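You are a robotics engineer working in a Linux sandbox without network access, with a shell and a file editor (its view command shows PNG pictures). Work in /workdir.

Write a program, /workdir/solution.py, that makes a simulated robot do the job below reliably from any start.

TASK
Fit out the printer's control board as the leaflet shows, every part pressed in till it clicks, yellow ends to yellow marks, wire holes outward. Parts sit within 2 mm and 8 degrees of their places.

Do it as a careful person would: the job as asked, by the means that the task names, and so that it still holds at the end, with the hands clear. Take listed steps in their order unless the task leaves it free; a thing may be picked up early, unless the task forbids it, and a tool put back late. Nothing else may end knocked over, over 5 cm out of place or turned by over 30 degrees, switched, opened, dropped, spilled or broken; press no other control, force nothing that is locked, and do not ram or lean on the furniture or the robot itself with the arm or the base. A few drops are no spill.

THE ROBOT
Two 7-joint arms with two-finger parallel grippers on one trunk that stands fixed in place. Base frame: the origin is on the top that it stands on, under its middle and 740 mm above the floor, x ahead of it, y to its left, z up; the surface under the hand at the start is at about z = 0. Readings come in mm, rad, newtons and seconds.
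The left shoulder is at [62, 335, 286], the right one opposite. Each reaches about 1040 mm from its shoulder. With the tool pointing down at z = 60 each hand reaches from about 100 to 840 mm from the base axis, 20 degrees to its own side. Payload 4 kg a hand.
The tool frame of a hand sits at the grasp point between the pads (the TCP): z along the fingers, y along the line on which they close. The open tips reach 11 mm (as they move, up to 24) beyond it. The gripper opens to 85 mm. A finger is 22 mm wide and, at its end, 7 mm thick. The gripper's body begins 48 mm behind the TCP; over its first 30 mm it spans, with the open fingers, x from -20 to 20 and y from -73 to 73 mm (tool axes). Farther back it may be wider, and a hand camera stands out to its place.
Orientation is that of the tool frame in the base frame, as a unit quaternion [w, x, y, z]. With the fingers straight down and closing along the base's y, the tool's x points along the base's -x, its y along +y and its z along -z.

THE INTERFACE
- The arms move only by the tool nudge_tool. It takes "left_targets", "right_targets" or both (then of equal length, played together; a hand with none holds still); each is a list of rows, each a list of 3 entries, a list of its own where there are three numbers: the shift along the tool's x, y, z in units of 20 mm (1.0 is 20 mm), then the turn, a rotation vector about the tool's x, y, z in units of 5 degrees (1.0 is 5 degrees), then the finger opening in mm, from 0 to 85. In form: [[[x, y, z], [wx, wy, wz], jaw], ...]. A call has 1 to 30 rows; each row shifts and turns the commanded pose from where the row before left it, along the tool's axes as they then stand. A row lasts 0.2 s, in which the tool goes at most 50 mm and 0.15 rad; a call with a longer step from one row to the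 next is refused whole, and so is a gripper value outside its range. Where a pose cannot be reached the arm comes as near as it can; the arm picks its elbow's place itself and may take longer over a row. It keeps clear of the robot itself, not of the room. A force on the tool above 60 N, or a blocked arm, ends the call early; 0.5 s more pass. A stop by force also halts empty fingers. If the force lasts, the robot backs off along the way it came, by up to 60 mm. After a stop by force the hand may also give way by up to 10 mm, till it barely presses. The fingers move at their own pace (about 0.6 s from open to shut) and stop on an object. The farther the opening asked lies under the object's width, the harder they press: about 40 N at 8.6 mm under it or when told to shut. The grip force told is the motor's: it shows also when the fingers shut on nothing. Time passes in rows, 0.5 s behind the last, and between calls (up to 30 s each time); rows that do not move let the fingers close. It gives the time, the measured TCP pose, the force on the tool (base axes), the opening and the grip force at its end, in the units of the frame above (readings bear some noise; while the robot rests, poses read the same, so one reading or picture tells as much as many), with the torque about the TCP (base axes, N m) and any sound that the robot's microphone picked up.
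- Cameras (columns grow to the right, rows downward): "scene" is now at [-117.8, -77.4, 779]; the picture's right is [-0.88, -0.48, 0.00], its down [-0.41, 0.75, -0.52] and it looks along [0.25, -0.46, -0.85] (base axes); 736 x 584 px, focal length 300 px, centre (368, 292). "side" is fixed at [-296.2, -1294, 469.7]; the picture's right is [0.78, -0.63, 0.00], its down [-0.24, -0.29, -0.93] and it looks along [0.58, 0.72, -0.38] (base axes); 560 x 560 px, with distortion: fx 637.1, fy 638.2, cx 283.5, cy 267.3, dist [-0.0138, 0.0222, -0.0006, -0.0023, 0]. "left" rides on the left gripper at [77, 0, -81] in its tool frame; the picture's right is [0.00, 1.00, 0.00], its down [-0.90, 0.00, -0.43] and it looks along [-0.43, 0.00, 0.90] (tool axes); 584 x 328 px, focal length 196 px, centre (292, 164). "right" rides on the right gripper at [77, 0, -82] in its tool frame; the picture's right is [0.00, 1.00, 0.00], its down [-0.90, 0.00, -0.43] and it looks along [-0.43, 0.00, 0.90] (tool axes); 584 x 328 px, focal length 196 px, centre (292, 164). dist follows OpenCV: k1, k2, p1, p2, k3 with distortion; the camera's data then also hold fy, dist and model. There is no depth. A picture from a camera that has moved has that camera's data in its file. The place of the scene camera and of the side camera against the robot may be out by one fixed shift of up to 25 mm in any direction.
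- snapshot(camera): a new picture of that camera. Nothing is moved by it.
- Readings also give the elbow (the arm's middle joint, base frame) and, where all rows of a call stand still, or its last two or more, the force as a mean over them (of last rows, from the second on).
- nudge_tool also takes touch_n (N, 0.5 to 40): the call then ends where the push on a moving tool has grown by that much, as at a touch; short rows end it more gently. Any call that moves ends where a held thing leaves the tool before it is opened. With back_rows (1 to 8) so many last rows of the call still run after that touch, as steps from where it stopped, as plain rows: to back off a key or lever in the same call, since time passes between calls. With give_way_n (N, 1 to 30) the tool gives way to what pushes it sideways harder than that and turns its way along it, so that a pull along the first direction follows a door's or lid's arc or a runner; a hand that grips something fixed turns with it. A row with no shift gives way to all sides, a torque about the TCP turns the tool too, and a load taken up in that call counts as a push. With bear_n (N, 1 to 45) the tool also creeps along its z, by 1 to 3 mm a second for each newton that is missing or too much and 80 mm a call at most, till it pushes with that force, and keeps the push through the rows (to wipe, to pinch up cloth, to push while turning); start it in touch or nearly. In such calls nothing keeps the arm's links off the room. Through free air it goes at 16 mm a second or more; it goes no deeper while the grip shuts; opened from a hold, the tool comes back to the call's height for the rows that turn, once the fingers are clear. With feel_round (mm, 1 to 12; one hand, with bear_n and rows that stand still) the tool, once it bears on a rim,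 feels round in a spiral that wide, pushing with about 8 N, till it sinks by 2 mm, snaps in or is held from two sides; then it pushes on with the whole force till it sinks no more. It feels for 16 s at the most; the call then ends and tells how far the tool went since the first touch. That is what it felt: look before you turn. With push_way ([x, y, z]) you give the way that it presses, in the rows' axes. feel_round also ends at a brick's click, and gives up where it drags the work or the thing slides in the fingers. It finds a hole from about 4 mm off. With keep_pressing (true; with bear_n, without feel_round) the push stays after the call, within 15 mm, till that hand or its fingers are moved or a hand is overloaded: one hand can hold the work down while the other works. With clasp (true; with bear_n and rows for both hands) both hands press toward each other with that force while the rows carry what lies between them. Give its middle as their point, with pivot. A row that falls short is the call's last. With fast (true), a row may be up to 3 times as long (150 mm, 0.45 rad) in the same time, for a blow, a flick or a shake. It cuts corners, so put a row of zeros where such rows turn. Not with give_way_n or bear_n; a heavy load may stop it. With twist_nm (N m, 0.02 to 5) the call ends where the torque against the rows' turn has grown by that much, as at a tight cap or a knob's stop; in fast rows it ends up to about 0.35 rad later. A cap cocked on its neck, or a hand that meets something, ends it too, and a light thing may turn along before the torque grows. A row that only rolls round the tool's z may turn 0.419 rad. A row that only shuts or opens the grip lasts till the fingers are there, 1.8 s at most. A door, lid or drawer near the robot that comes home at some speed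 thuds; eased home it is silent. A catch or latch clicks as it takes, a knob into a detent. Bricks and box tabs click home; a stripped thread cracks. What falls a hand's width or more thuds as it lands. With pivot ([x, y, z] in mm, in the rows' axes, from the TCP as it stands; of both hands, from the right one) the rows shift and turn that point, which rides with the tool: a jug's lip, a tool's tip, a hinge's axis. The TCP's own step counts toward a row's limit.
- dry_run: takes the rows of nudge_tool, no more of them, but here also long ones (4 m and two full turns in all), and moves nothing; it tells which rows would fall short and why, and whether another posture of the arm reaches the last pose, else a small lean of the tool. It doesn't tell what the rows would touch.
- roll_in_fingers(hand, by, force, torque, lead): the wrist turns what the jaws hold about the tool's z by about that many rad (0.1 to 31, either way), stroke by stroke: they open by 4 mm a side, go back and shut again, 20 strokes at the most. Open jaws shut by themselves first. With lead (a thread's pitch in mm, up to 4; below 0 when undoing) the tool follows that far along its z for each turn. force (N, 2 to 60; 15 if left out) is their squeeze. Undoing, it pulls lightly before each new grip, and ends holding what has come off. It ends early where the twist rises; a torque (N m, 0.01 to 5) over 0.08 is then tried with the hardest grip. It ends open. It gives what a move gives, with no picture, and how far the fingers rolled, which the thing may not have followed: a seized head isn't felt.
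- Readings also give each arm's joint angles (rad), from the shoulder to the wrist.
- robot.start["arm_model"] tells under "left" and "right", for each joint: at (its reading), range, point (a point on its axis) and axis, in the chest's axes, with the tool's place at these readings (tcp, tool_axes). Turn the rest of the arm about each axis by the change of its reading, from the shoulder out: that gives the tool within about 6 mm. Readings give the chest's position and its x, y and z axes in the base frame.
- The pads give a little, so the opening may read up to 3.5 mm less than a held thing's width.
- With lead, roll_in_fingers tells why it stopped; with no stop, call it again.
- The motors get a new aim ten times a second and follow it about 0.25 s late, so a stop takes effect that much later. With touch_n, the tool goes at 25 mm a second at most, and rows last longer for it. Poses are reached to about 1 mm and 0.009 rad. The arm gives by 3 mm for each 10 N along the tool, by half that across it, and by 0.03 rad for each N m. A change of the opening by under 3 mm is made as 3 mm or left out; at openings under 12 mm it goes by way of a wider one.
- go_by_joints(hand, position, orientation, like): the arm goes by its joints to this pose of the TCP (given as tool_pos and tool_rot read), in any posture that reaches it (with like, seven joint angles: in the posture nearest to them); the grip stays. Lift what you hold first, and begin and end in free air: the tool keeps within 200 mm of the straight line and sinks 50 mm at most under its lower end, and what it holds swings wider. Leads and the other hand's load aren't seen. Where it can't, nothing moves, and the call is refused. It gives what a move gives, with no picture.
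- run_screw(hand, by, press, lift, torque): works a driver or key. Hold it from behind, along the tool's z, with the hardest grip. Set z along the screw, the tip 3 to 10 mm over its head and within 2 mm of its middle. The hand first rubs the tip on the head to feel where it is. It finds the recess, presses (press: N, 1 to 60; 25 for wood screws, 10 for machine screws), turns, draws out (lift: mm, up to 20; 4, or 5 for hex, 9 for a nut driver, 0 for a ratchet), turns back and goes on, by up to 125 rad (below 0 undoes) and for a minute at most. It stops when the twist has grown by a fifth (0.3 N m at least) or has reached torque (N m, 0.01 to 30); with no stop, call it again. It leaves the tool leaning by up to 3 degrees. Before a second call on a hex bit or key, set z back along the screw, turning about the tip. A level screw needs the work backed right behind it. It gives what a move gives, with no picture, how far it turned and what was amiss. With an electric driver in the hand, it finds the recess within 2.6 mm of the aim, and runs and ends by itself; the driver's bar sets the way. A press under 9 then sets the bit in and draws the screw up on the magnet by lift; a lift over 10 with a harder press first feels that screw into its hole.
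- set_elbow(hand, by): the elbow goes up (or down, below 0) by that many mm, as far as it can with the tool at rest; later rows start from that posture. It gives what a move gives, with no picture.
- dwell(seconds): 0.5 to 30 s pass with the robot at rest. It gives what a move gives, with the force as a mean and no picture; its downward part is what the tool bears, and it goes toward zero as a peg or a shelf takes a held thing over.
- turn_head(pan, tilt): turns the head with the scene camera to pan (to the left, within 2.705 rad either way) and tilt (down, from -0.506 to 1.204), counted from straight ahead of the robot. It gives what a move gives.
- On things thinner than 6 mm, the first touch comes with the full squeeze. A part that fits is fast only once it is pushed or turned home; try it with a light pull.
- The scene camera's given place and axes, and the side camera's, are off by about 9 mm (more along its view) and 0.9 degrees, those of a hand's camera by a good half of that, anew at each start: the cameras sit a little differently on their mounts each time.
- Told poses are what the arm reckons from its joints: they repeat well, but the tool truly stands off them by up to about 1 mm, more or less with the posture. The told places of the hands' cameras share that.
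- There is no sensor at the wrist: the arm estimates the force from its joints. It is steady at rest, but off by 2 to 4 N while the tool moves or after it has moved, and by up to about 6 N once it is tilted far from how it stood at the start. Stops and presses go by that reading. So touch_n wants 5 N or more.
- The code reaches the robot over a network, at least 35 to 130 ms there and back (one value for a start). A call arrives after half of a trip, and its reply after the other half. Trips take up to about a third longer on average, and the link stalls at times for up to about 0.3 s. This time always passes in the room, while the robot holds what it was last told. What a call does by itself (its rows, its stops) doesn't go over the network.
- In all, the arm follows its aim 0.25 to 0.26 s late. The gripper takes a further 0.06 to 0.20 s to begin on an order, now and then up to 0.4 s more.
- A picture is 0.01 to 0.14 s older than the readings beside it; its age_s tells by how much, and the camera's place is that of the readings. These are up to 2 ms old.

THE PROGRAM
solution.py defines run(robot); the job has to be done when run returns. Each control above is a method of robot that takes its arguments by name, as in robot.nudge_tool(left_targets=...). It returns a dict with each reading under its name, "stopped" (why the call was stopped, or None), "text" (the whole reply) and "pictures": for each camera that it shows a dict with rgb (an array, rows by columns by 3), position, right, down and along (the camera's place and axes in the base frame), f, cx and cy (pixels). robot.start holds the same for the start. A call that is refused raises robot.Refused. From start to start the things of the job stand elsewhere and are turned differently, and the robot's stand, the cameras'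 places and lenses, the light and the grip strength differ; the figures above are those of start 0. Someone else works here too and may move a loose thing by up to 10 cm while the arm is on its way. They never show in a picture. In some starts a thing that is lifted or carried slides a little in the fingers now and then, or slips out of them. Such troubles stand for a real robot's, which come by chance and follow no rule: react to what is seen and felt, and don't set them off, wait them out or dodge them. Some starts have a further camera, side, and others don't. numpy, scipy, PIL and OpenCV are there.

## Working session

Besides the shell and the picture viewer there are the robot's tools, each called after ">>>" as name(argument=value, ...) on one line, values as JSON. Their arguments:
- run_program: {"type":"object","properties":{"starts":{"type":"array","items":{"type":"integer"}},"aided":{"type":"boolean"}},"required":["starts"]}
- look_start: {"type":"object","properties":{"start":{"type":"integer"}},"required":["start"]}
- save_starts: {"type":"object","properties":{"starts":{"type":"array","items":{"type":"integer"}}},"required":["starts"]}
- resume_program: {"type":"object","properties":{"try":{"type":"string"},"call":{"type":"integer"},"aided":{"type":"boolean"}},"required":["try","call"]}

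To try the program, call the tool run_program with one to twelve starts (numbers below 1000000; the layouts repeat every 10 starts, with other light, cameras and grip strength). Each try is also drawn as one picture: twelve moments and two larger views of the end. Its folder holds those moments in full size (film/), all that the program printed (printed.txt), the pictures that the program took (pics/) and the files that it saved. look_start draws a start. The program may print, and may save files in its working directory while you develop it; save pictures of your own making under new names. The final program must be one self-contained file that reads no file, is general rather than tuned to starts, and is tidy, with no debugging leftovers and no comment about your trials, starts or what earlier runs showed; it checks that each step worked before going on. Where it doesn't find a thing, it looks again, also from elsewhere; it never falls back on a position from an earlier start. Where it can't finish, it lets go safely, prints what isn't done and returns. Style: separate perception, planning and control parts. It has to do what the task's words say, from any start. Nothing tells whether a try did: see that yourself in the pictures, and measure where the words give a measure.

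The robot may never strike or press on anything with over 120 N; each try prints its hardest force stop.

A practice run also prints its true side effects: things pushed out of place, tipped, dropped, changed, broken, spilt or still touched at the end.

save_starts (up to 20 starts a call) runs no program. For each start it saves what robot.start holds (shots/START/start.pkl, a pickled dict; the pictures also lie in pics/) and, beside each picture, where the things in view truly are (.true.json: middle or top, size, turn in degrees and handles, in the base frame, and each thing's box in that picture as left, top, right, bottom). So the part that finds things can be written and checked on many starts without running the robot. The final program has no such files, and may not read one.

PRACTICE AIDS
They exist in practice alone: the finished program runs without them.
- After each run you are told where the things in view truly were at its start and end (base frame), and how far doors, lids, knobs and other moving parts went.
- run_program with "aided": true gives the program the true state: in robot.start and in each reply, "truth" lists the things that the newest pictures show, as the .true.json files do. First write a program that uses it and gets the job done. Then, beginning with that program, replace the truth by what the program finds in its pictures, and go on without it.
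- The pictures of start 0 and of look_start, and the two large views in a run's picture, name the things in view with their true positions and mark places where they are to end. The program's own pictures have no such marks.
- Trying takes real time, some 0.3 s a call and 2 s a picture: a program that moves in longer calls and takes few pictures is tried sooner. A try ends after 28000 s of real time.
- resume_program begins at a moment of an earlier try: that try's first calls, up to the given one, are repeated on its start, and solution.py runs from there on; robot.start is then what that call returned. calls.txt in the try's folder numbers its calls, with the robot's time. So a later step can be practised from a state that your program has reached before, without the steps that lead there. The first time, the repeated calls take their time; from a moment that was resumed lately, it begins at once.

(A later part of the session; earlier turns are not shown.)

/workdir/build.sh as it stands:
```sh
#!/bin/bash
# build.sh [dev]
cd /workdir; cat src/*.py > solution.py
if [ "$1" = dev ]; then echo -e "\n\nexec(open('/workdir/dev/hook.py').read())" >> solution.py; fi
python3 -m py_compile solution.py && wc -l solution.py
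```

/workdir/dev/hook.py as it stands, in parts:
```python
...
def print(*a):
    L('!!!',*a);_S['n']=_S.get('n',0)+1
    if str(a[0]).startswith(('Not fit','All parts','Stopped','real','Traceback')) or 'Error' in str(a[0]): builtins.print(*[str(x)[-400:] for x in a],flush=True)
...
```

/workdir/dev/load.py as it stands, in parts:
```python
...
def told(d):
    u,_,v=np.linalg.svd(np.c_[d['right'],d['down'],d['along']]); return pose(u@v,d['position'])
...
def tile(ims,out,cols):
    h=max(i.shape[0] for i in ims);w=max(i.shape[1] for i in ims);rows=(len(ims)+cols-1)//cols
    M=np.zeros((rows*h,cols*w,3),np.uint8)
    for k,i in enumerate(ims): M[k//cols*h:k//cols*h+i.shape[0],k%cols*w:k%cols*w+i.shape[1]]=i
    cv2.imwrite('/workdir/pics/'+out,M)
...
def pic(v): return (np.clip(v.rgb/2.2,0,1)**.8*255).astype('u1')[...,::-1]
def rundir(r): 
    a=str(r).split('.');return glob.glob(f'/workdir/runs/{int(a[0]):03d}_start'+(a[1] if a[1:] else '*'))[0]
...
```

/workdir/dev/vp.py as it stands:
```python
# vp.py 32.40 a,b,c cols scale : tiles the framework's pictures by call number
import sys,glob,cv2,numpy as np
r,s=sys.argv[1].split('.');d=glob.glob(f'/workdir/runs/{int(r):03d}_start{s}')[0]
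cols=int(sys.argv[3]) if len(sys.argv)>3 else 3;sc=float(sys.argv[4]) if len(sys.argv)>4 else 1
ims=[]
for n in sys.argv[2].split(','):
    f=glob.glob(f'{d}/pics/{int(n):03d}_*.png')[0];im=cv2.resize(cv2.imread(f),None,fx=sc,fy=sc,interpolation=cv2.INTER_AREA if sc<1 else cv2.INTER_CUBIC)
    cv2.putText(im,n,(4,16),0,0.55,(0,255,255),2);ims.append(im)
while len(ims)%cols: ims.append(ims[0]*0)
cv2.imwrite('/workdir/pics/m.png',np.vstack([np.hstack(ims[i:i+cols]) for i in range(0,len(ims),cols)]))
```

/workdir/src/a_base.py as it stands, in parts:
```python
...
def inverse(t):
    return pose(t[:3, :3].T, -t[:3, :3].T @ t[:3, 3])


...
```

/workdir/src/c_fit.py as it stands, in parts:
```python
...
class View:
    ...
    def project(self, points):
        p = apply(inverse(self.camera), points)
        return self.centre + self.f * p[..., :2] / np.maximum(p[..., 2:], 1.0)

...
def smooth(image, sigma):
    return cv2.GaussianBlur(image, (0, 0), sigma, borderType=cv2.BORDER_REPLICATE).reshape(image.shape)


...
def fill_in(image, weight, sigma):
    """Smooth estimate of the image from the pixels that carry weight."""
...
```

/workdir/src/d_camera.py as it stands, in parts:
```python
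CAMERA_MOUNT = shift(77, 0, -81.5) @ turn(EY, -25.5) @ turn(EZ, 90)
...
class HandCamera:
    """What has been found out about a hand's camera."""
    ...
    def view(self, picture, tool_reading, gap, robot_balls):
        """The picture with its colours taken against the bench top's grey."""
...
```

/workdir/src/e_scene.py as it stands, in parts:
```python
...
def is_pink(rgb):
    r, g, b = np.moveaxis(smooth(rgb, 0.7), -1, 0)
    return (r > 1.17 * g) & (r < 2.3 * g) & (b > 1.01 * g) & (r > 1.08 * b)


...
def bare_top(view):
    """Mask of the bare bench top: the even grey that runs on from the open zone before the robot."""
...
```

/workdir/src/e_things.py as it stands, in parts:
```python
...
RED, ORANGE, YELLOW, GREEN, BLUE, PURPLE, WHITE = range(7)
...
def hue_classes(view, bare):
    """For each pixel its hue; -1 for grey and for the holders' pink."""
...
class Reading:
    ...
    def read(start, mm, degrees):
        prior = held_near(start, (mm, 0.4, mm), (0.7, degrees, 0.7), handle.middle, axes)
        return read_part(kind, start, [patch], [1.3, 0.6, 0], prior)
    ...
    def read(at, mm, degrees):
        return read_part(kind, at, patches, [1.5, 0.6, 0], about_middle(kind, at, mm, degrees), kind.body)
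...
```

```bash
cd /workdir; ls runs/035_start98/pics | grep png | awk -F_ '{printf "%s%s ", $1, substr($2,1,1)}' | cut -c1-2400; echo; cat runs/035_start98/pics/$(ls runs/035_start98/pics | grep json | sed -n 150p); cat dev/store.py; sed -n 80,140p dev/hook.py; cat dev/extra.py dev/extra_resume.py; grep -n "def fill_in" -A8 src/c_fit.py
```

```text
000l 000r 000s 000s 010r 012r 014r 017r 021r 029r 036r 042r 047r 051r 054r 061r 064r 066r 070r 079r 081r 090r 094r 096r 1000r 1004r 1006r 1011r 1017r 1019r 1024r 1026r 1030r 1035r 1037r 1039r 1041r 1043r 1048r 1052r 1056r 1063r 1065r 1067r 1069r 1074r 1076r 1078r 1080r 1082r 1084r 1088r 1090r 1097r 1099r 1105r 1119r 1123r 1125r 1127r 1129r 1134r 1139r 1149r 1157r 1163r 1166r 1170r 1176r 1180r 1182r 1184r 1186r 118r 1191r 1193r 1195r 1197r 1199r 1201r 1206r 1208r 120r 1210r 1215r 1217r 1219r 1225r 1227r 1231r 1238r 1243r 1245r 1250r 1252r 1254r 1260r 1265r 1270r 1272r 1274r 1276r 1278r 127r 1280r 1284r 1286r 1291r 1296r 1298r 1303r 1305r 1307r 1309r 1314r 1316r 1321r 1324r 1326r 1328r 1330r 1332r 1334r 1338r 1343r 1349r 1351r 1353r 1357r 1363r 1365r 136r 1371r 1374r 1376r 138r 1391r 1395r 1403r 1406r 1411r 1413r 1415r 1417r 1422r 1424r 1430r 1432r 1438r 1442r 1444r 1459r 1463r 1466r 146r 1471r 1473r 1487r 1489r 1491r 1502l 1504l 150r 1511l 1514l 1516l 1538r 153r 1544r 1550r 1552r 1562r 1567r 1573r 1575r 1588r 158r 1594r 1596r 1607r 160r 1611r 1618r 1620r 1626r 1631r 1633r 1650r 1652r 1654r 1667l 1669l 1676l 1679l 1681l 1697l 1699l 1706l 1710l 1712l 1730l 1732l 1739l 1742l 1744l 174l 1766r 1772r 1783r 1785r 178l 1793r 1796r 1798r 1812r 1815r 181l 183l 188l 193l 201l 203l 210l 214l 216l 237r 239r 244r 251r 253r 260r 264r 272r 274r 280r 283r 285r 300r 302r 304r 311r 313r 320r 325r 331r 333r 340r 343r 346r 360r 365r 368r 376r 378r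 384r 388r 397r 399r 403r 416l 418l 430l 433l 435l 456r 460r 466r 468r 470r 475r 477r 483r 487r 495r 497r 503r 509r 511r 529r 533r 535r 537r 541r 543r 546r 563r 569r 573r 584l 586l 593l 598l 610r 612r 620r 623r 625r 644r 646r 648r 655r 657r 664r 669r 675r 677r 684r 687r 689r 703r 707r 710r 712r 715r 721r 723r 732r 734r 736r 738r 747r 756r 758r 760r 762r 764r 766r 771r 773r 775r 780r 785r 789r 791r 793r 795r 799r 803r 806r 808r 810r 812r 814r 818r 820r 828r 836r 845r 853r 855r 861r 868r 873r 879r 881r 883r 889r 891r 895r 897r 903r 907r 909r 911r 913r 915r 917r 919r 923r 925r 928r 930r 932r 934r 936r 940r 942r 946r 950r 952r 958r 963r 965r 970r 972r 974r 979r 985r 990r 992r 994r 996r 998r 

{"position": [239.9, -125.3, 118.1], "right": [1.0, 0.0014, 0.0038], "down": [-0.0025, -0.5413, 0.8408], "along": [0.0032, -0.8409, -0.5413], "f": 196.1, "cx": 292.0, "cy": 164.0, "age_s": 0.021}import pickle,weakref,io,os
_RGB={}
def _named():
    N={}
    for k in KINDS:
        N[id(k)]=('kind',k.name);N[id(k.shape)]=('shape',k.name);N[id(k.body)]=('body',k.name)
        for i,h in enumerate(k.handles): N[id(h)]=('handle',k.name,i)
    return N
class _P(pickle.Pickler):
    N=_named()
    def persistent_id(s,o):
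        if id(o) in s.N: return s.N[id(o)]
        if isinstance(o,View):
            e=_RGB.get(id(o.rgb))
            if e and e[1]() is o.rgb:
                return ('view',e[0],o.camera,o.blur,np.packbits(o.free>0))
        if isinstance(o,(Part,Bench,Seat,Move,Grasp,Solids,Blob,Reading,Motion,Chain,TopMap)): 
            return None
    def reducer_override(s,o):
        if isinstance(o,type) and o.__name__ in globals() and globals()[o.__name__] is o and o.__name__ not in('Rotation',): return (eval,('__import__("load").'+o.__name__,))
        return NotImplemented
def dump(name,o):
    with open(name,'wb') as f: _P(f).dump(o)
def getview(d,n):
    m=pickle.load(open(f'{d}/v{n:03d}.pkl','rb'));g=m.pop('grey');tr=m.pop('truth');tag=m.pop('tag')
    m['rgb']=np.float32(cv2.imdecode(m['rgb'],1))/np.float32(g);m['free']=np.unpackbits(m['free'])[:328*584].reshape(328,584).astype('f')
    v=View(**m);v.n=n;v.truth=tr;v.tag=tag;return v
def undump(name):
    d=os.path.dirname(name);K={k.name:k for k in KINDS}
    class U(pickle.Unpickler):
        def persistent_load(s,p):
            if p[0]=='view':
                v=getview(d,p[1]);v.camera,v.blur=p[2:4];v.free=np.unpackbits(p[4])[:328*584].reshape(328,584).astype('f');return v
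            k=K[p[1]];return k if p[0]=='kind' else k.handles[p[2]] if p[0]=='handle' else getattr(k,p[0])
    return U(open(name,'rb')).load()
wrap(Scout,'lose',lambda r,t,s,p:L('  LOST',p.centre))
_press=Arm.press
def press(s,*a,**k):
    t0=s.tool;r=_press(s,*a,**k);L('  PRESS',s.tool[:3,3]-t0[:3,3],f'{apart(t0,s.tool)[1]:.1f}deg',r.get('heard'),r['stopped']);return r
Arm.press=press
if os.path.exists('/workdir/dev/extra.py'): exec(open('/workdir/dev/extra.py').read())
_run=run
def run(robot):
    try: _run(_Robot(robot))
    except Exception: print(traceback.format_exc()[-900:])
    print(f'real {_S.get("n",1)-1} troubles {time.time()-_T0:.0f}s cpu {time.process_time():.0f}s sim {_S["t"]:.0f}s views {_S["v"]} calls {_S["calls"]} mem {resource.getrusage(0).ru_maxrss//1024}')

_cy=Crew._carry
def _c(s,hand,goal):
    t=time.process_time();a=s.arms[hand];t0=a.tool;ok=_cy(s,hand,goal);L('    CARRY',ok,f'{apart(t0,goal)[0]:.0f}mm {apart(t0,goal)[1]:.0f}deg {time.process_time()-t:.1f}s',a.joints.round(1).tolist());return ok
Crew._carry=_c
wrap(FineHandling,'_offset',lambda r,t,s,g:L('   depth',np.round(r[1],1),'at',untwist(inverse(g)@s.arm.tool@s.held)*DEG))
_rel=Handling._release
def _r(s,o,about=None):
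    if about is not None: L('   final',untwist(inverse(about)@s.arm.tool@s.held)*DEG,'open',o)
    _rel(s,o,about)
Handling._release=_r
wrap(G,'way_up',lambda r,t,*a:len(r)>1 and L('   WAYUP',r[0],f'{t:.1f}s'))
def _sh(m,t,P):
    n=D('shift',(P.bench,P.motions,P.hand_costs,P.part,m))
    if m is None: return L(' MOVE rough none',n,P.part.name,P.part.centre,f'{t:.1f}s')
    L(' MOVE rough',n,P.part.name,P.part.centre,m.hand,f'tilt {tilt_of(m.start@m.grasp.tool):.0f} w {m.grasp.handle.width:.1f} cost {m.cost:.1f}',m.end[:2,3],f'{t:.1f}s',_truth(P.part.centre))
wrap(ShiftPlanner,'next_move',_sh)
LIMIT=3300
_nm=Job._next_move
def _n(s,seat):
    if time.time()-_T0>LIMIT: raise RuntimeError('time limit')
    if s.spent[seat]>13: s.spent[seat]=99
    try: _nm(s,seat)
    except (ValueError,cv2.error): print(traceback.format_exc()[-900:]);raise
Job._next_move=_n
_gj=Arm._go_by_joints
def _g(s,q):
    q0=s.joints;n=_S['calls'];r=_gj(s,q)
    if _S['calls']>n+1 or np.abs(s.joints-q).max()>0.45: L('    JOINTS',s.hand,'refused' if _S['calls']>n+1 else 'other',q0.round(2).tolist(),q.round(2).tolist(),s.joints.round(2).tolist(),s.gap)
    return r
Arm._go_by_joints=_g
_he=Arm.hold_elbow_up
def _h(s,height):
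    z=s.chain.forward(s.joints)[0][0,3,2];t=s.tool;_he(s,height);L(f'    ELBOW plan {height:.0f} was {z:.0f} now {s.chain.forward(s.joints)[0][0,3,2]:.0f} tool {apart(t,s.tool)[0]:.1f}')
Arm.hold_elbow_up=_h
wrap(FineHandling,'_offset',lambda r,t,s,g:L('   depth',np.round(r[1],1),'at',untwist(inverse(g)@s.arm.tool@s.held)*DEG))
_rel=Handling._release
def _r(s,o,about=None):
    if about is not None: L('   final',untwist(inverse(about)@s.arm.tool@s.held)*DEG,'open',o)
    _rel(s,o,about)
Handling._release=_r
wrap(G,'way_up',lambda r,t,*a:len(r)>1 and L('   WAYUP',r[0],f'{t:.1f}s'))
def _sh(m,t,P):
    n=D('shift',(P.bench,P.motions,P.hand_costs,P.part,m))
    if m is None: return L(' MOVE rough none',n,P.part.name,P.part.centre,f'{t:.1f}s')
    L(' MOVE rough',n,P.part.name,P.part.centre,m.hand,f'tilt {tilt_of(m.start@m.grasp.tool):.0f} w {m.grasp.handle.width:.1f} cost {m.cost:.1f}',m.end[:2,3],f'{t:.1f}s',_truth(P.part.centre))
wrap(ShiftPlanner,'next_move',_sh)
LIMIT=3300
_nm=Job._next_move
def _n(s,seat):
    if time.time()-_T0>LIMIT: raise RuntimeError('time limit')
    if s.spent[seat]>13: s.spent[seat]=99
    try: _nm(s,seat)
    except (ValueError,cv2.error): print(traceback.format_exc()[-900:]);raise
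Job._next_move=_n
_gj=Arm._go_by_joints
def _g(s,q):
    q0=s.joints;n=_S['calls'];r=_gj(s,q)
    if _S['calls']>n+1 or np.abs(s.joints-q).max()>0.45: L('    JOINTS',s.hand,'refused' if _S['calls']>n+1 else 'other',q0.round(2).tolist(),q.round(2).tolist(),s.joints.round(2).tolist(),s.gap)
    return r
Arm._go_by_joints=_g

# ---- experiment: resume with steps <= DONE fitted
DONE=4
_cal0=Scout.calibrate
def _cal(s,hand):
    if not s.bench.seated():
        for seat in JOB.spent:
            if seat.step<=DONE: s.bench.parts.append(Part(s.bench.board@seat.pose,kind=seat.kind,seat=seat,checked=True,size=np.zeros(2),likeness={k:0. for k in KINDS}))
    r=_cal0(s,hand)
    for p in s.bench.seated(): p.pose=s.bench.board@p.seat.pose
    return r
Scout.calibrate=_cal
_w0=Job.work
def _w(s):
    G['JOB']=s
    s.spent={k:(99 if k.step>DONE+1 else 0) for k in s.spent}
    _w0(s)
Job.work=_w
def _ns(s): return next((x for x in s.spent if x.label=='RADIO' and not s.bench.is_filled(x) and s.spent[x]<12),None)
Job._next_seat=_ns
_j0=Job.__init__
def _j(s,robot):
    robot.start=dict(robot.start)
    robot.start['pictures']={'scene':robot.r.snapshot(camera='scene')['pictures']['scene']}
    if 'arm_model' not in robot.start: robot.start['arm_model']=pickle.load(open('/workdir/shots/0/start.pkl','rb'))['arm_model']
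    _j0(s,robot)
Job.__init__=_j
62:def fill_in(image, weight, sigma):
63-    """Smooth estimate of the image from the pixels that carry weight."""
64-    stack = np.dstack([image * weight[..., None], weight]).astype(np.float32)
65-    small = cv2.resize(stack, None, fx=.25, fy=.25, interpolation=cv2.INTER_AREA)
66-    wide = cv2.resize(smooth(small, sigma), stack.shape[1::-1])
67-    stack = smooth(stack, sigma) + 0.01 * wide + 1e-6 * stack.mean((0, 1))
68-    return stack[..., :3] / np.maximum(stack[..., 3:], 1e-12)
69-
70-
```

```bash
cd /workdir; python3 dev/vp.py 35.98 732,747,756,758,760,762,764,766,771,773,775,780 3 1
```

```text
(no output)
```

View /workdir/pics/m.png

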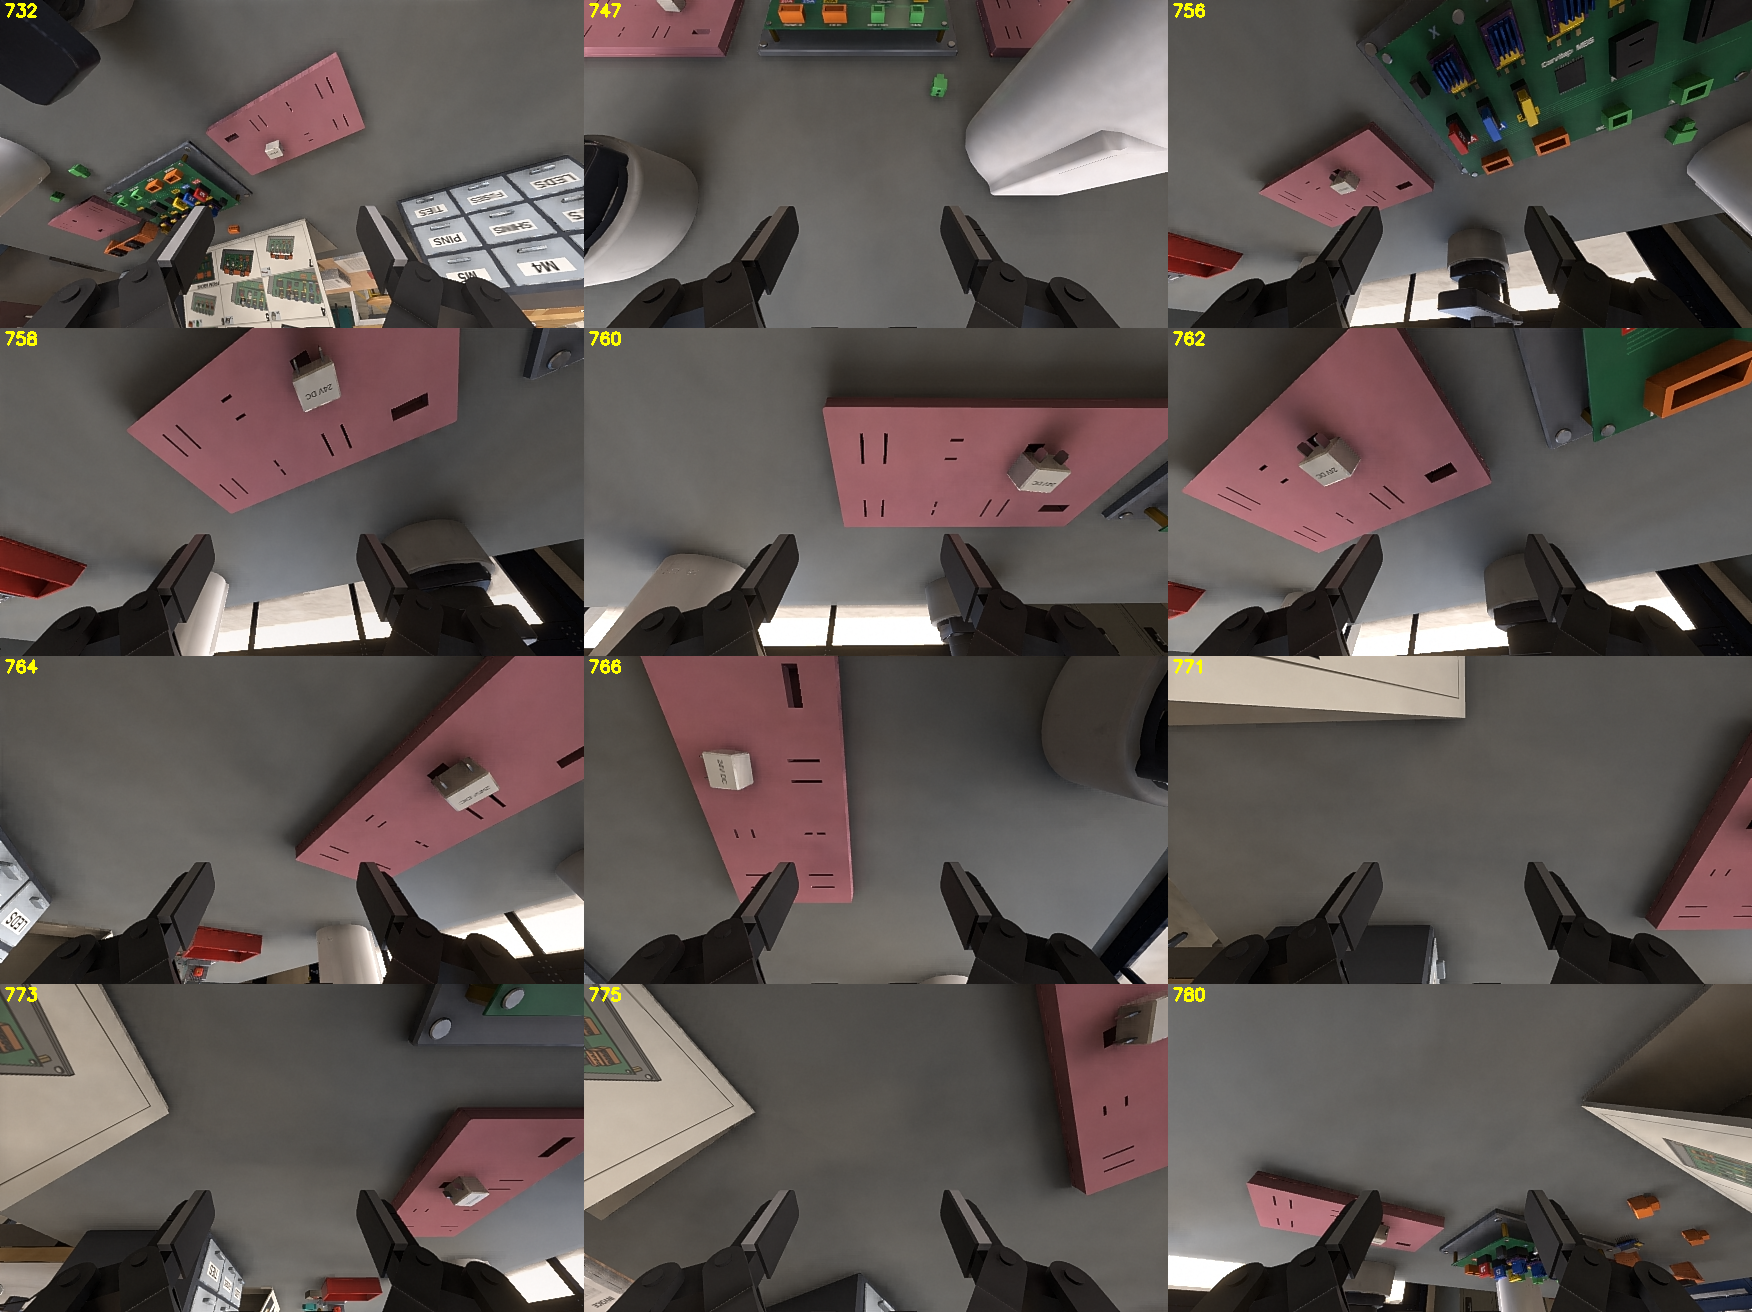

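```bash
cd /workdir; cat > dev/t_pink.py <<'E'
from load import *
import json,sys
d=rundir('35.98')
def V(n,cam):
    f=glob.glob(f'{d}/pics/{n:03d}_right.png')[0];j=json.load(open(f[:-3]+'json'));j['rgb']=cv2.imread(f)[...,::-1].copy()
    tool=told(j)@inverse(CAMERA_MOUNT)
    return cam.view(j,tool,85,np.zeros((0,4)))
cam=HandCamera('right')
for n in (10,12,14,17,21,29,36,42,47,51,54,61,64,66,70,79,81,90): V(n,cam)
ims=[]
for n in (732,734,756,758,760,762,764,766,773):
    v=V(n,cam);bare=bare_top(v);hue=hue_classes(v,bare)
    px=np.rint(v.project(np.array([[238,35,29.]]))[0]).astype(int)
    soft=smooth(v.rgb,.6);top=fill_in(soft,bare+np.float32(1e-4),10).mean(-1)
    w=(slice(max(px[1]-30,0),px[1]+30),slice(max(px[0]-30,0),px[0]+30))
    k=np.unravel_index(smooth(soft,3)[w].min(-1).argmax(),soft[w].shape[:2])
    print(n,cam.grey,px,'relay',soft[w][k],'top',top[w][k],'white px',(hue[w]==WHITE).sum(),'pink',np.median(soft[is_pink(v.rgb)],0))
    im=pic(v).copy();im[hue==WHITE]=(255,0,0);im[(hue>=0)&(hue<WHITE)]=(0,255,255);ims.append(im)
tile(ims,'m.png',3)
E
dev/py dev/t_pink.py
```

```text
732 [96.4  93.69 89.9 ] [278 154] relay [2.05 1.98 1.94] top 0.9564927 white px 236 pink [1.55 1.01 1.11]
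734 [85.22 83.31 79.47] [469  42] relay [2.21 2.14 2.13] top 1.1088401 white px 834 pink [1.48 0.95 1.05]
756 [86.76 84.32 80.91] [177 184] relay [1.77 1.73 1.71] top 1.1139592 white px 187 pink [1.55 1.02 1.13]
758 [93.14 90.   86.86] [324  50] relay [1.58 1.55 1.52] top 1.5564295 white px 0 pink [1.35 0.89 0.98]
760 [100.19  97.38  93.44] [474 146] relay [1.73 1.67 1.63] top 0.877851 white px 712 pink [1.47 0.95 1.04]
762 [93.47 91.37 87.17] [159 134] relay [1.78 1.72 1.69] top 1.0079981 white px 853 pink [1.44 0.93 1.04]
764 [94.66 92.02 88.32] [478 131] relay [1.93 1.88 1.87] top 1.0688705 white px 916 pink [1.46 0.94 1.04]
766 [87.93 85.   82.07] [137 111] relay [2.25 2.18 2.14] top 0.93644595 white px 1547 pink [1.5  0.95 1.01]
773 [80.89 78.63 75.47] [472 213] relay [2.45 2.45 2.58] top 1.4985018 white px 244 pink [1.62 1.05 1.16]
```

View /workdir/pics/m.png

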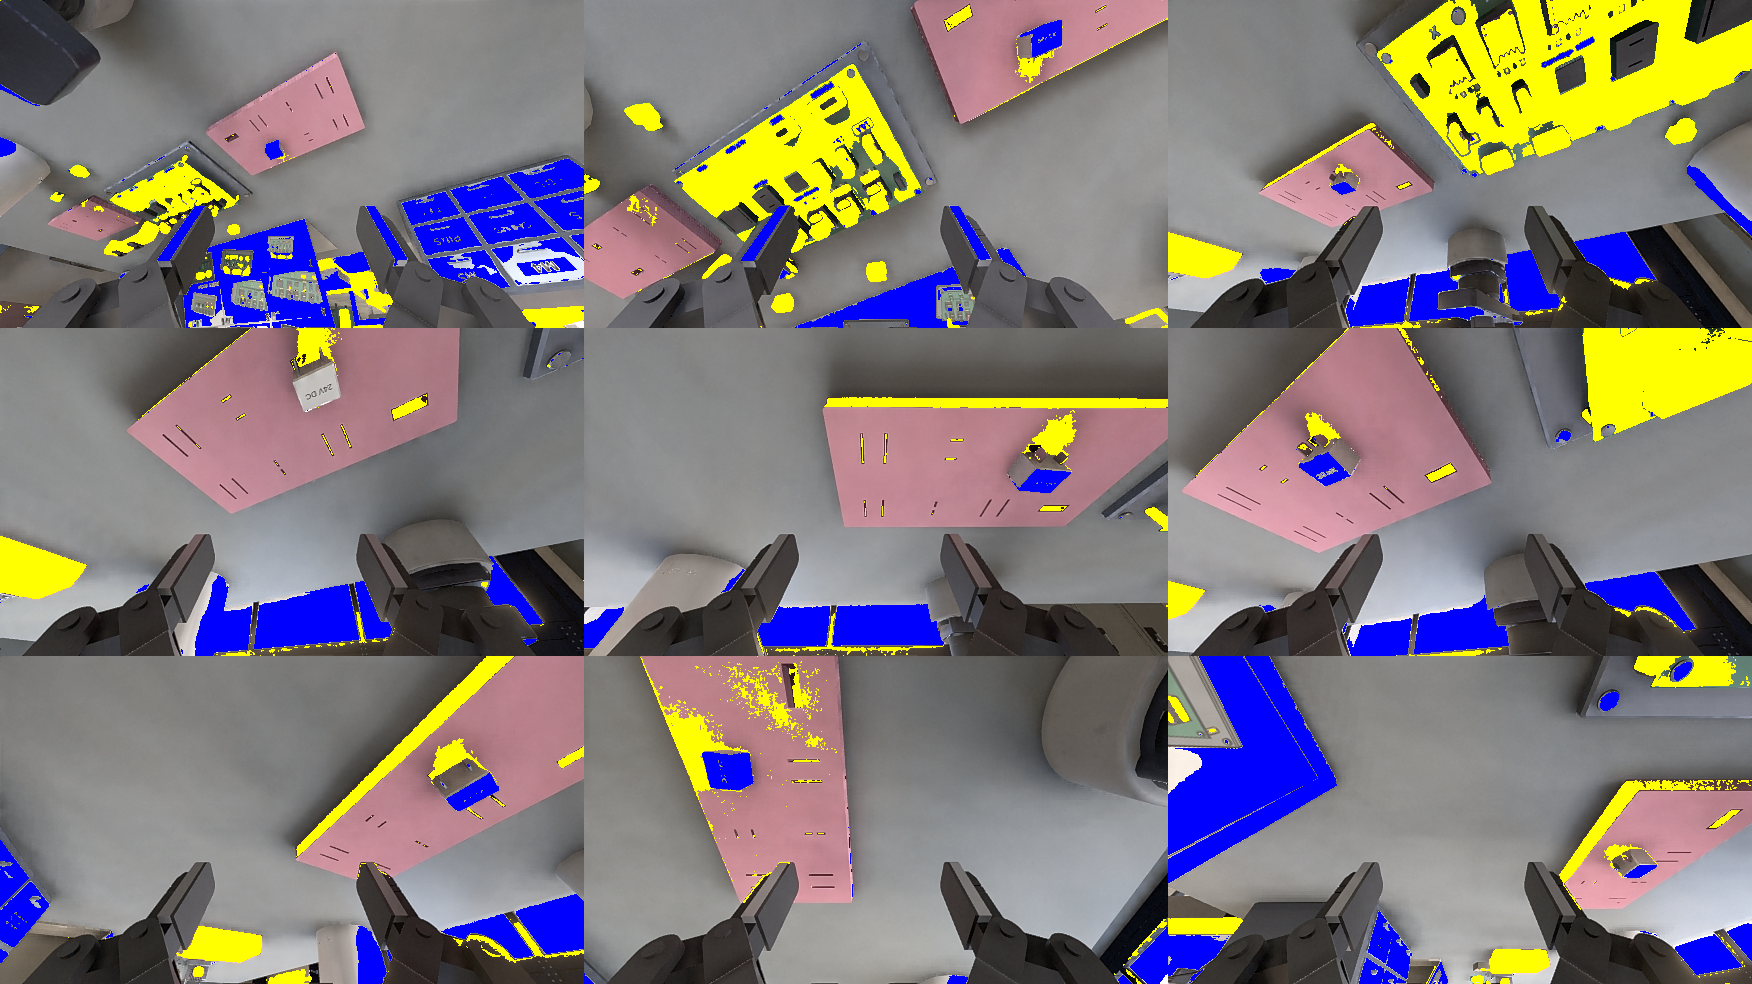

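```bash
cd /workdir; python3 - <<'E'
base=open('dev/extra_base.py').read()
r=open('dev/extra_resume.py').read()
r=r[r.index('# ---- experiment'):].replace('DONE=4','DONE=3').replace("'RADIO'","'RELAY'")
open('dev/extra.py','w').write(base+'\n'+r)
E
./build.sh dev
```

```text
3513 solution.py
```

>>> resume_program(try="035_start98", call=699, aided=true)

```text
start 98: the program ran to its end; ended at 2156 s after 367 calls; force stops 0; side effects: none; picture: runs/036_start98/film.png
truly, at the start (base frame, mm): stepper driver middle [355.0, -41.0, 7.0], turned 164.0 degrees; stepper driver middle [134.0, -71.0, 7.0], turned 16.0 degrees; stepper driver middle [207.0, -310.0, 11.0], turned -170.0 degrees; stepper driver middle [117.0, -147.0, 11.0], turned -22.0 degrees; extruder driver middle [112.0, -222.0, 7.0], turned -85.0 degrees; blade fuse middle [380.0, -485.0, 3.0], turned 90.0 degrees; blade fuse middle [303.0, -69.0, 11.0], turned 176.0 degrees; blade fuse middle [350.0, -167.0, 3.0], turned 79.0 degrees; wide terminal block middle [405.0, -190.0, 7.0], turned -110.0 degrees; wide terminal block middle [396.0, -340.0, 7.0], turned -104.0 degrees; narrow terminal block middle [129.0, -265.0, 6.0], turned -10.0 degrees; narrow terminal block middle [141.0, -385.0, 6.0], turned -74.0 degrees; plug-in relay middle [131.0, 171.0, 8.0], turned 29.0 degrees; radio module middle [337.0, -287.0, 8.0], turned 90.0 degrees; fan bridge middle [307.0, -430.0, 20.0], turned -85.0 degrees; thing middle [525.0, -620.0, 83.0], turned 90.0 degrees
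truly, at the end (base frame, mm): stepper driver middle [281.0, -150.0, 40.0], turned -91.0 degrees; stepper driver middle [281.0, -180.0, 40.0], turned -90.0 degrees; stepper driver middle [281.0, -210.0, 40.0], turned -91.0 degrees; stepper driver middle [281.0, -120.0, 40.0], turned -90.0 degrees; extruder driver middle [281.0, -240.0, 40.0], turned -90.0 degrees; blade fuse middle [241.0, -102.0, 38.0], turned 90.0 degrees; blade fuse middle [241.0, -126.0, 38.0], turned 90.0 degrees; blade fuse middle [241.0, -150.0, 38.0], turned 90.0 degrees; wide terminal block middle [405.0, -190.0, 7.0], turned -110.0 degrees; wide terminal block middle [396.0, -340.0, 7.0], turned -104.0 degrees; narrow terminal block middle [129.0, -265.0, 6.0], turned -10.0 degrees; narrow terminal block middle [141.0, -385.0, 6.0], turned -74.0 degrees; plug-in relay middle [238.0, 35.0, 21.0], turned -78.0 degrees; radio module middle [337.0, -287.0, 8.0], turned 90.0 degrees; fan bridge middle [307.0, -430.0, 20.0], turned -85.0 degrees; broken fan middle [305.0, 600.0, 8.0], turned -102.0 degrees
Not fitted: RELAY (relay), RADIO (radio module), FAN (narrow terminal block), HOT END (narrow terminal block), BED (wide terminal block), POWER (wide terminal block), FANS (fan bridge)
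real 1 troubles 817s cpu 101s sim 2156s views 101 calls 366 mem 421
```

```bash
cd /workdir; grep -v "^    #\|BOARD" runs/036_start98/log.txt | cut -c1-260 | sed -n 1,110p
```

```text
   view 1 _overhead<survey
   view 2 _overhead<survey
   view 3 _overhead<survey
   view 4 _overhead<survey
   view 5 _overhead<survey
   view 6 _overhead<survey
   view 7 _views<calibrate
   view 8 _views<calibrate
   view 9 _views<calibrate
   view 10 _views<calibrate
   view 11 _views<calibrate
   view 12 _views<calibrate
  CAL d001_cal [ 3.1 -1.2  1.4  0.4  0.3 -0.1] board [ 244.9 -180.1   25.6    0.    -0.     0.1] 0.45 15.1s
  CAL d002_cal [ 3.1 -1.3  1.5  0.4  0.4 -0.1] board [ 244.9 -180.2   25.6    0.    -0.1    0.2] 0.45 9.8s
 SURVEY d003_sur [array([ 220.2, -420.3]), array([220.2,  60.9])]
      [ 280.6 -120.1   39.2] [0. 0.] stepper driver 0.0
      [ 280.7 -150.1   39.2] [0. 0.] stepper driver 0.0
      [ 280.8 -180.1   39.2] [0. 0.] stepper driver 0.0
      [ 280.9 -210.1   39.2] [0. 0.] stepper driver 0.0
      [ 281.  -240.1   39.1] [0. 0.] stepper driver 0.0
      [ 240.7 -150.2   37.8] [0. 0.] stepper driver 0.0
      [ 240.6 -126.2   37.8] [0. 0.] stepper driver 0.0
      [ 240.6 -102.2   37.8] [0. 0.] stepper driver 0.0
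      [234.2  38.1   9. ] [16.9 19.5] relay 0.98
      [ 128.1 -263.7    9. ] [16.4 22.9] narrow terminal block 0.98
      [ 403.3 -188.2    9. ] [28.  29.4] wide terminal block 0.98
      [ 338.2 -287.4    9. ] [21.4 28. ] radio module 0.98
      [ 308.9 -430.2    9. ] [ 43.1 191.4] fan bridge 0.99
      [ 139.9 -383.9    9. ] [16.2 21.2] narrow terminal block 0.98
      [ 394.1 -338.     9. ] [27.5 29.2] wide terminal block 0.98
   view 13 _views<_any_views
   view 14 _views<_any_views
   view 15 _views<_any_views
   view 16 _views<_any_views
   view 17 _views<_any_views
  REC d004_rec [16, 17] lean [238.3  34.5  20.7] up [ 0.  1. -0.] [('relay', 0.73, 2755), ('relay', 0.72, 2952), ('relay', 0.7, 2996)] 2.8s TRUE plug-in relay d[-0.3  0.5  0.3] yaw-78.0 tilt90
   view 18 _views<_any_views
  LOST [225.9  58.3   9. ]
   view 19 _views<_any_views
   view 20 _views<_any_views
   view 21 _views<_any_views
   view 22 _views<_any_views
   view 23 _views<_any_views
  REC d005_rec [21, 23] lean [237.9  34.8  20.7] up [0. 1. 0.] [('relay', 0.6, 5331), ('relay', 0.63, 5474), ('relay', 0.61, 5564)] 4.3s TRUE plug-in relay d[0.1 0.2 0.3] yaw-78.0 tilt90
   view 24 _views<_any_views
   view 25 _views<_any_views
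   view 26 _views<_any_views
  REC d006_rec [24, 25, 26]  [ 336.1 -286.5    7.9] up [-0.  0.  1.] [('radio mo', 0.72, 5006), ('radio mo', 0.23, 8605), ('radio mo', 0.34, 9441)] 2.8s TRUE radio module d[ 0.9 -0.5  0.1] yaw90.0 tilt0
  REC d007_rec [24, 26]  [ 304.9 -429.7   19.4] up [ 0. -0.  1.] [('fan brid', 0.67, 35816), ('fan brid', 0.43, 46588), ('fan brid', 0.5, 68832)] 6.7s TRUE fan bridge d[ 2.1 -0.3  0.6] yaw-85.0 tilt0
   view 27 _views<_any_views
   view 28 _views<_any_views
   view 29 _views<_any_views
   view 30 _views<_any_views
   view 31 _views<_any_views
    JOINTS right other [2.04, -0.39, -1.16, 2.43, 0.81, 0.39, -0.39] [2.04, -1.23, 0.32, 2.43, 0.18, 0.12, -0.09] [0.84, -0.68, 0.63, 2.44, -1.43, 1.48, 1.65] 85.0
   view 32 _views<_any_views
   view 33 _views<_any_views
   view 34 _views<_any_views
   view 35 _views<_any_views
   view 36 _views<_any_views
   view 37 _views<_any_views
   view 38 _views<_any_views
   view 39 _overhead<_searches
   view 40 _overhead<_searches
   view 41 _overhead<_searches
   view 42 _overhead<_searches
   view 43 _overhead<_searches
   view 44 _overhead<_searches
   view 45 _overhead<_searches
   view 46 _views<_any_views
   view 47 _views<_any_views
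   view 48 _views<_any_views
  LOST [208.5  31.2   9. ]
   view 49 _views<_any_views
   view 50 _views<_any_views
   view 51 _views<_any_views
  REC d008_rec [49, 50, 51]  [ 404.6 -190.1    6.8] up [ 1.  0. -0.] [('wide ter', 0.83, 4848), ('wide ter', 0.66, 6676), ('wide ter', 0.74, 7807)] 1.6s TRUE wide terminal block d[0.4 0.1 0.2] yaw-110.0 tilt90
   HOLES 49 1.0
   HOLES 50 1.0
   HOLES 51 1.0
   view 52 _views<_any_views
   view 53 _views<_any_views
   view 54 _views<_any_views
  REC d009_rec [52, 53, 54]  [ 394.9 -339.5    6.8] up [ 1. -0. -0.] [('wide ter', 0.79, 2833), ('wide ter', 0.65, 4408), ('wide ter', 0.68, 5096)] 1.8s TRUE wide terminal block d[ 1.1 -0.5  0.2] yaw-104.0 tilt90
   HOLES 52 1.0
   HOLES 53 1.0
   HOLES 54 1.0
   view 55 _views<_any_views
   view 56 _views<_any_views
   view 57 _views<_any_views
   view 58 _views<_any_views
   view 59 _views<_any_views
   view 60 _views<_any_views
   view 61 _views<_any_views
   view 62 _views<_any_views
   view 63 _views<_any_views
   view 64 _views<_any_views
   view 65 _views<_any_views
   view 66 _views<_any_views
   view 67 _views<_any_views
   view 68 _views<_any_views
   view 69 _views<_any_views
   view 70 _views<_any_views
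   view 71 _views<_any_views
   view 72 _views<_any_views
   view 73 _views<_any_views
   view 74 _views<_any_views
   view 75 _views<_any_views
   view 76 _views<_any_views
   view 77 _views<_any_views
```

```bash
cd /workdir; cat src/c_fit.py; grep -n "class Part" -A140 src/f_plan.py
```

```text
# ======================================================================================
# Perception: drawing shapes and fitting them to pictures
# ======================================================================================

@dataclass
class View:
    """A picture, its camera's pose and what the hand was doing."""
    rgb: np.ndarray
    camera: np.ndarray
    f: float
    centre: np.ndarray
    blur: float = 0.7
    tool: np.ndarray = None
    gap: float = 85.0
    hand: str = ''
    free: np.ndarray = None
    ground: np.ndarray = None
    dim: float = 1.0

    def project(self, points):
        p = apply(inverse(self.camera), points)
        return self.centre + self.f * p[..., :2] / np.maximum(p[..., 2:], 1.0)

    def shows(self, points):
        """Which of the points fall on free pixels of the picture."""
        u, v = np.rint(self.project(points)).astype(int).T
        h, w = self.free.shape
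        inside = (u >= 0) & (u < w) & (v >= 0) & (v < h) & (apply(inverse(self.camera), points)[:, 2] > 20)
        return inside & (self.free[v.clip(0, h - 1), u.clip(0, w - 1)] > 0)

    def rays(self, pixels):
        p = (np.asarray(pixels, float) - self.centre) / self.f
        return np.concatenate([p, np.ones_like(p[..., :1])], -1) @ self.camera[:3, :3].T

    def on_plane(self, pixels, z):
        r = self.rays(pixels)
        return self.camera[:3, 3] + r * ((z - self.camera[2, 3]) / np.minimum(r[..., 2:], -1e-3))

    def window(self, points, margin):
        """The pixel box (left, top, right, bottom) around these points."""
        uv = self.project(points)
        size = self.rgb.shape[1::-1]
        low = np.clip(np.floor(uv.min(0)) - margin, 0, size)
        high = np.clip(np.ceil(uv.max(0)) + margin, 0, size)
        return np.r_[low, high].astype(int)


def crop(image, window):
    return image[window[1]:window[3], window[0]:window[2]]


def smooth(image, sigma):
    return cv2.GaussianBlur(image, (0, 0), sigma, borderType=cv2.BORDER_REPLICATE).reshape(image.shape)


def is_board_green(rgb):
    return (rgb[..., 1] > 1.3 * rgb[..., 0]) & (rgb[..., 1] > 1.1 * rgb[..., 2])


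def fill_in(image, weight, sigma):
    """Smooth estimate of the image from the pixels that carry weight."""
    stack = np.dstack([image * weight[..., None], weight]).astype(np.float32)
    small = cv2.resize(stack, None, fx=.25, fy=.25, interpolation=cv2.INTER_AREA)
    wide = cv2.resize(smooth(small, sigma), stack.shape[1::-1])
    stack = smooth(stack, sigma) + 0.01 * wide + 1e-6 * stack.mean((0, 1))
    return stack[..., :3] / np.maximum(stack[..., 3:], 1e-12)


def draw(view, window, bodies, fine=1):
    """Paints (shape, pose) bodies in order; gives face numbers per pixel and a table of the faces.

    A table row holds the body, the face's shade group, its material and its plane of inverse depth.
    """
    ids = np.zeros(((window[3] - window[1]) * fine, (window[2] - window[0]) * fine), np.uint16)
    table = [(-1, 0, -1, 0, 0, 0)]
    origin = (view.centre - window[:2] + 0.5) * fine - 0.5
    for body, (shape, at) in enumerate(bodies):
        seen = inverse(view.camera) @ at
        eye = inverse(seen)[:3, 3]
        corners = apply(seen, shape.corners)
        uv = origin + view.f * fine * corners[..., :2] / np.maximum(corners[..., 2:], 1.0)
        shown = (corners[..., 2].min(1) > 5) & (uv.max(1) > 0).all(1) & (uv.min(1) < ids.shape[::-1]).all(1)
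        uv = (uv * 16).astype(np.float32)
        height = np.stack([eye - shape.low, eye - shape.high], -1).reshape(-1, 6)
        facing = (height * (-1, 1, -1, 1, -1, 1) > 0.01) & shape.has_face
        for box in shape.back_to_front(eye):
            if not shown[box]:
                continue
            hull = None
            if shape.hulls[box] is not None:
                p = apply(seen, shape.hulls[box])
                hull = cv2.convexHull(((origin + view.f * fine * p[:, :2] / p[:, 2:]) * 16).astype(np.float32))
            for face in np.flatnonzero(facing[box]):
                polygon = uv[box, FACE_CORNERS[face]]
                if hull is not None:
                    polygon = cv2.intersectConvexConvex(polygon, hull)[1]
                    if polygon is None or not np.abs(polygon).max() < np.abs(hull).max() + 16:
                        continue
                cv2.fillConvexPoly(ids, np.rint(polygon).astype(np.int32), len(table), cv2.LINE_8, 4)
                table.append((body, 1 + 1000 * body + 6 * shape.group[box] + face, shape.material[box],
                              *(-seen[:3, face // 2] / height[box, face])))
    return ids, np.array(table)


class Comparison:
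    """A drawing of bodies, coloured to match a window of a picture, and what is left over."""

    def __init__(self, view, window, bodies, soften=0.0, fine=3, true_colours=False):
        self.view, self.window, self.bodies = view, window, bodies
        self.sigma = float(np.hypot(view.blur, soften))
        image = np.ascontiguousarray(crop(view.rgb, window))
        self.image = smooth(image, soften) if soften else image
        ids, self.table = draw(view, window, bodies, fine)
        self.ids = ids[fine // 2::fine, fine // 2::fine]
        _, first, label = np.unique(self.table[:, 1], return_index=True, return_inverse=True)
        self.materials = self.table[first, 2].astype(int)
        h, w, k = *image.shape[:2], len(first)
        cell = (np.arange(h * fine)[:, None] // fine * w + np.arange(w * fine) // fine) * k
        cover = np.bincount((cell + label[ids]).ravel(), minlength=h * w * k).astype(np.float32)
        self.cover = smooth(cover.reshape(h, w, k), self.sigma) / fine ** 2
        self.trust = np.clip(1 - 4 * self.cover[..., self.materials == MATERIAL['any']].sum(-1), 0, 1)
        if view.free is not None:
            self.trust = self.trust * crop(view.free, window)
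        self._colour(true_colours)

    def _colour(self, true_colours):
        """Flat colours for the faces; smooth ones for the background and the circuit board."""
        self.drawn = np.zeros_like(self.image)
        flat = (self.materials >= 0) & (self.materials != MATERIAL['pcb'])
        for ground in (self.materials < 0, self.materials == MATERIAL['pcb']):
            if ground.any():
                share = self.cover[..., ground].sum(-1)
                pure = np.clip(share * 25 - 24, 0, 1) * self.trust
                if self.view.ground is not None:
                    pure = pure * (crop(self.view.ground, self.window) if ground[0] else is_board_green(self.image))
                self.drawn += share[..., None] * fill_in(self.image, pure + 1e-9, 2 + self.sigma)
        a = self.cover.reshape(-1, len(flat))[:, flat]
        rows = np.flatnonzero(a.sum(1) > 0.02)
        rest = (self.image - self.drawn).reshape(-1, 3)[rows]
        usual = COLOURS[self.materials[flat]] * 0.8
        weight = self.trust.ravel()[rows]
        colours = usual
        for _ in range(2):
            aw = a[rows].T * weight
            colours = np.linalg.solve(aw @ a[rows] + 0.3 * np.eye(len(usual)), aw @ rest + 0.3 * usual)
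            weight = self.trust.ravel()[rows] / (1 + ((rest - a[rows] @ colours) ** 2).sum(1) / 0.5 ** 2)
        if true_colours:
            colours = nearest_shade(colours, self.materials[flat], self.view.dim)
        self.colours = dict(zip(np.flatnonzero(flat), colours))
        self.drawn += (a @ colours.astype(np.float32)).reshape(self.image.shape)
        self.left = self.image - self.drawn
        self.error = (self.left ** 2).sum(-1)

    def cost(self, scale=0.3):
        return float((np.log1p(self.error / scale ** 2) * self.trust).sum())

    def mean_cost(self):
        return self.cost() / (self.trust.sum() + 1e-3)

    def rays(self):
        h, w = self.ids.shape
        return np.meshgrid((np.arange(w) + self.window[0] - self.view.centre[0]) / self.view.f,
                           (np.arange(h) + self.window[1] - self.view.centre[1]) / self.view.f)

    def nearness(self, body):
        """The inverse depth of one body's pixels; zero elsewhere."""
        u, v = self.rays()
        plane = (self.table[:, 3:] * (self.table[:, :1] == body))[self.ids]
        return (plane[..., 0] * u + plane[..., 1] * v + plane[..., 2]).astype(np.float32)

    def normal_equations(self, body, scale=0.25):
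        """For a small motion of one body, in its own frame."""
        (u, v), near = self.rays(), self.nearness(body)
        near = cv2.dilate(near, np.ones((2 * int(1.5 * self.sigma + 1) + 1,) * 2, np.uint8))
        du, dv = (cv2.Sobel(self.drawn, cv2.CV_32F, i, 1 - i, ksize=1) / 2 for i in (1, 0))
        use = (near > 0) & ((du ** 2 + dv ** 2).sum(-1) > (0.03 / self.sigma) ** 2) & (self.trust > 0)
        u, v, near, du, dv = u[use], v[use], near[use], du[use], dv[use]
        to_body = inverse(self.bodies[body][1]) @ self.view.camera
        points = apply(to_body, np.c_[u, v, np.ones_like(u)] / near[:, None])
        slope = np.stack([du, dv, -du * u[:, None] - dv * v[:, None]], -1)
        slope = -(self.view.f * near)[:, None, None] * slope @ to_body[:3, :3].T
        jacobian = np.concatenate([slope, np.cross(points[:, None], slope)], -1).reshape(-1, 6)
        weight = np.repeat(self.trust[use] / (scale ** 2 + self.error[use]), 3) / max(1.0, self.sigma ** 2)
        weighted = jacobian.T * weight
        return weighted @ jacobian, weighted @ self.left[use].ravel()


def about_point(point):
    """Takes a small motion of a pose to the shift of one of its points and the turn."""
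    carry = np.eye(6)
    carry[:3, 3:] = np.cross(point, np.eye(3))
    return carry


def least_doubt(shape, at, view):
    """The covariance that one view leaves of a pose however sharp it is: widest along the line of sight."""
    middle = shape.outline.mean(0)
    sight = apply(inverse(at), view.camera[:3, 3]) - middle
    doubt = np.diag([0.002 * np.linalg.norm(sight)] * 3 + [0.35 / shape.radius] * 3) ** 2
    doubt[:3, :3] += np.outer(sight, sight) * (0.25 / shape.radius) ** 2
    back = about_point(-middle)
    return back @ doubt @ back.T


def fit_pose(shape, start, views, softens, prior, scenery=(), windows=None, **options):
    """Refines a shape's pose in the views. prior(pose) gives an offset and its stiffness.

    Returns the pose, its information matrix (in the shape's frame) and the last comparisons.
    """
    at = start
    for soften in softens:
        for _ in range(4):
            info, pull, seen = np.zeros((6, 6)), np.zeros(6), []
            for i, view in enumerate(views):
                window = windows[i] if windows else view.window(apply(at, shape.outline), int(7 + 3 * soften))
                if min(window[2:] - window[:2]) < 8:
                    continue
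                bodies = [*scenery, (shape, at)]
                seen.append(Comparison(view, window, bodies, soften, 2 if soften > 1 else 3, **options))
                h, g = seen[-1].normal_equations(len(bodies) - 1)
                damping = np.linalg.inv(np.eye(6) + h @ least_doubt(shape, at, view))
                info, pull = info + damping @ h, pull + damping @ g
            offset, held = prior(at)
            step = np.linalg.solve(info + held + np.diag([1e-2] * 3 + [1.0] * 3), pull - held @ offset)
            size = np.linalg.norm(step[:3]) + shape.radius * np.linalg.norm(step[3:])
            at = at @ twist(step * min(1, (3 + 3 * soften) / (size + 1e-9)))
            if size < 0.06 + 0.3 * soften:
                break
    return at, info, seen


def held_near(anchor, mm, degrees, about=(0, 0, 0), axes=np.eye(3)):
    """A prior that holds the point `about` of a pose near `anchor`, by so much along and about the axes."""
    spread = np.r_[np.broadcast_to(mm, 3), np.radians(np.broadcast_to(degrees, 3))]
    carry = about_point(about)

    def prior(at):
        to_axes = np.kron(np.eye(2), axes.T @ at[:3, :3]) @ carry
        offset = -untwist(inverse(at @ shift(about)) @ anchor @ shift(about))
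        return np.linalg.solve(carry, offset), to_axes.T @ np.diag(spread ** -2.0) @ to_axes
    return prior
```

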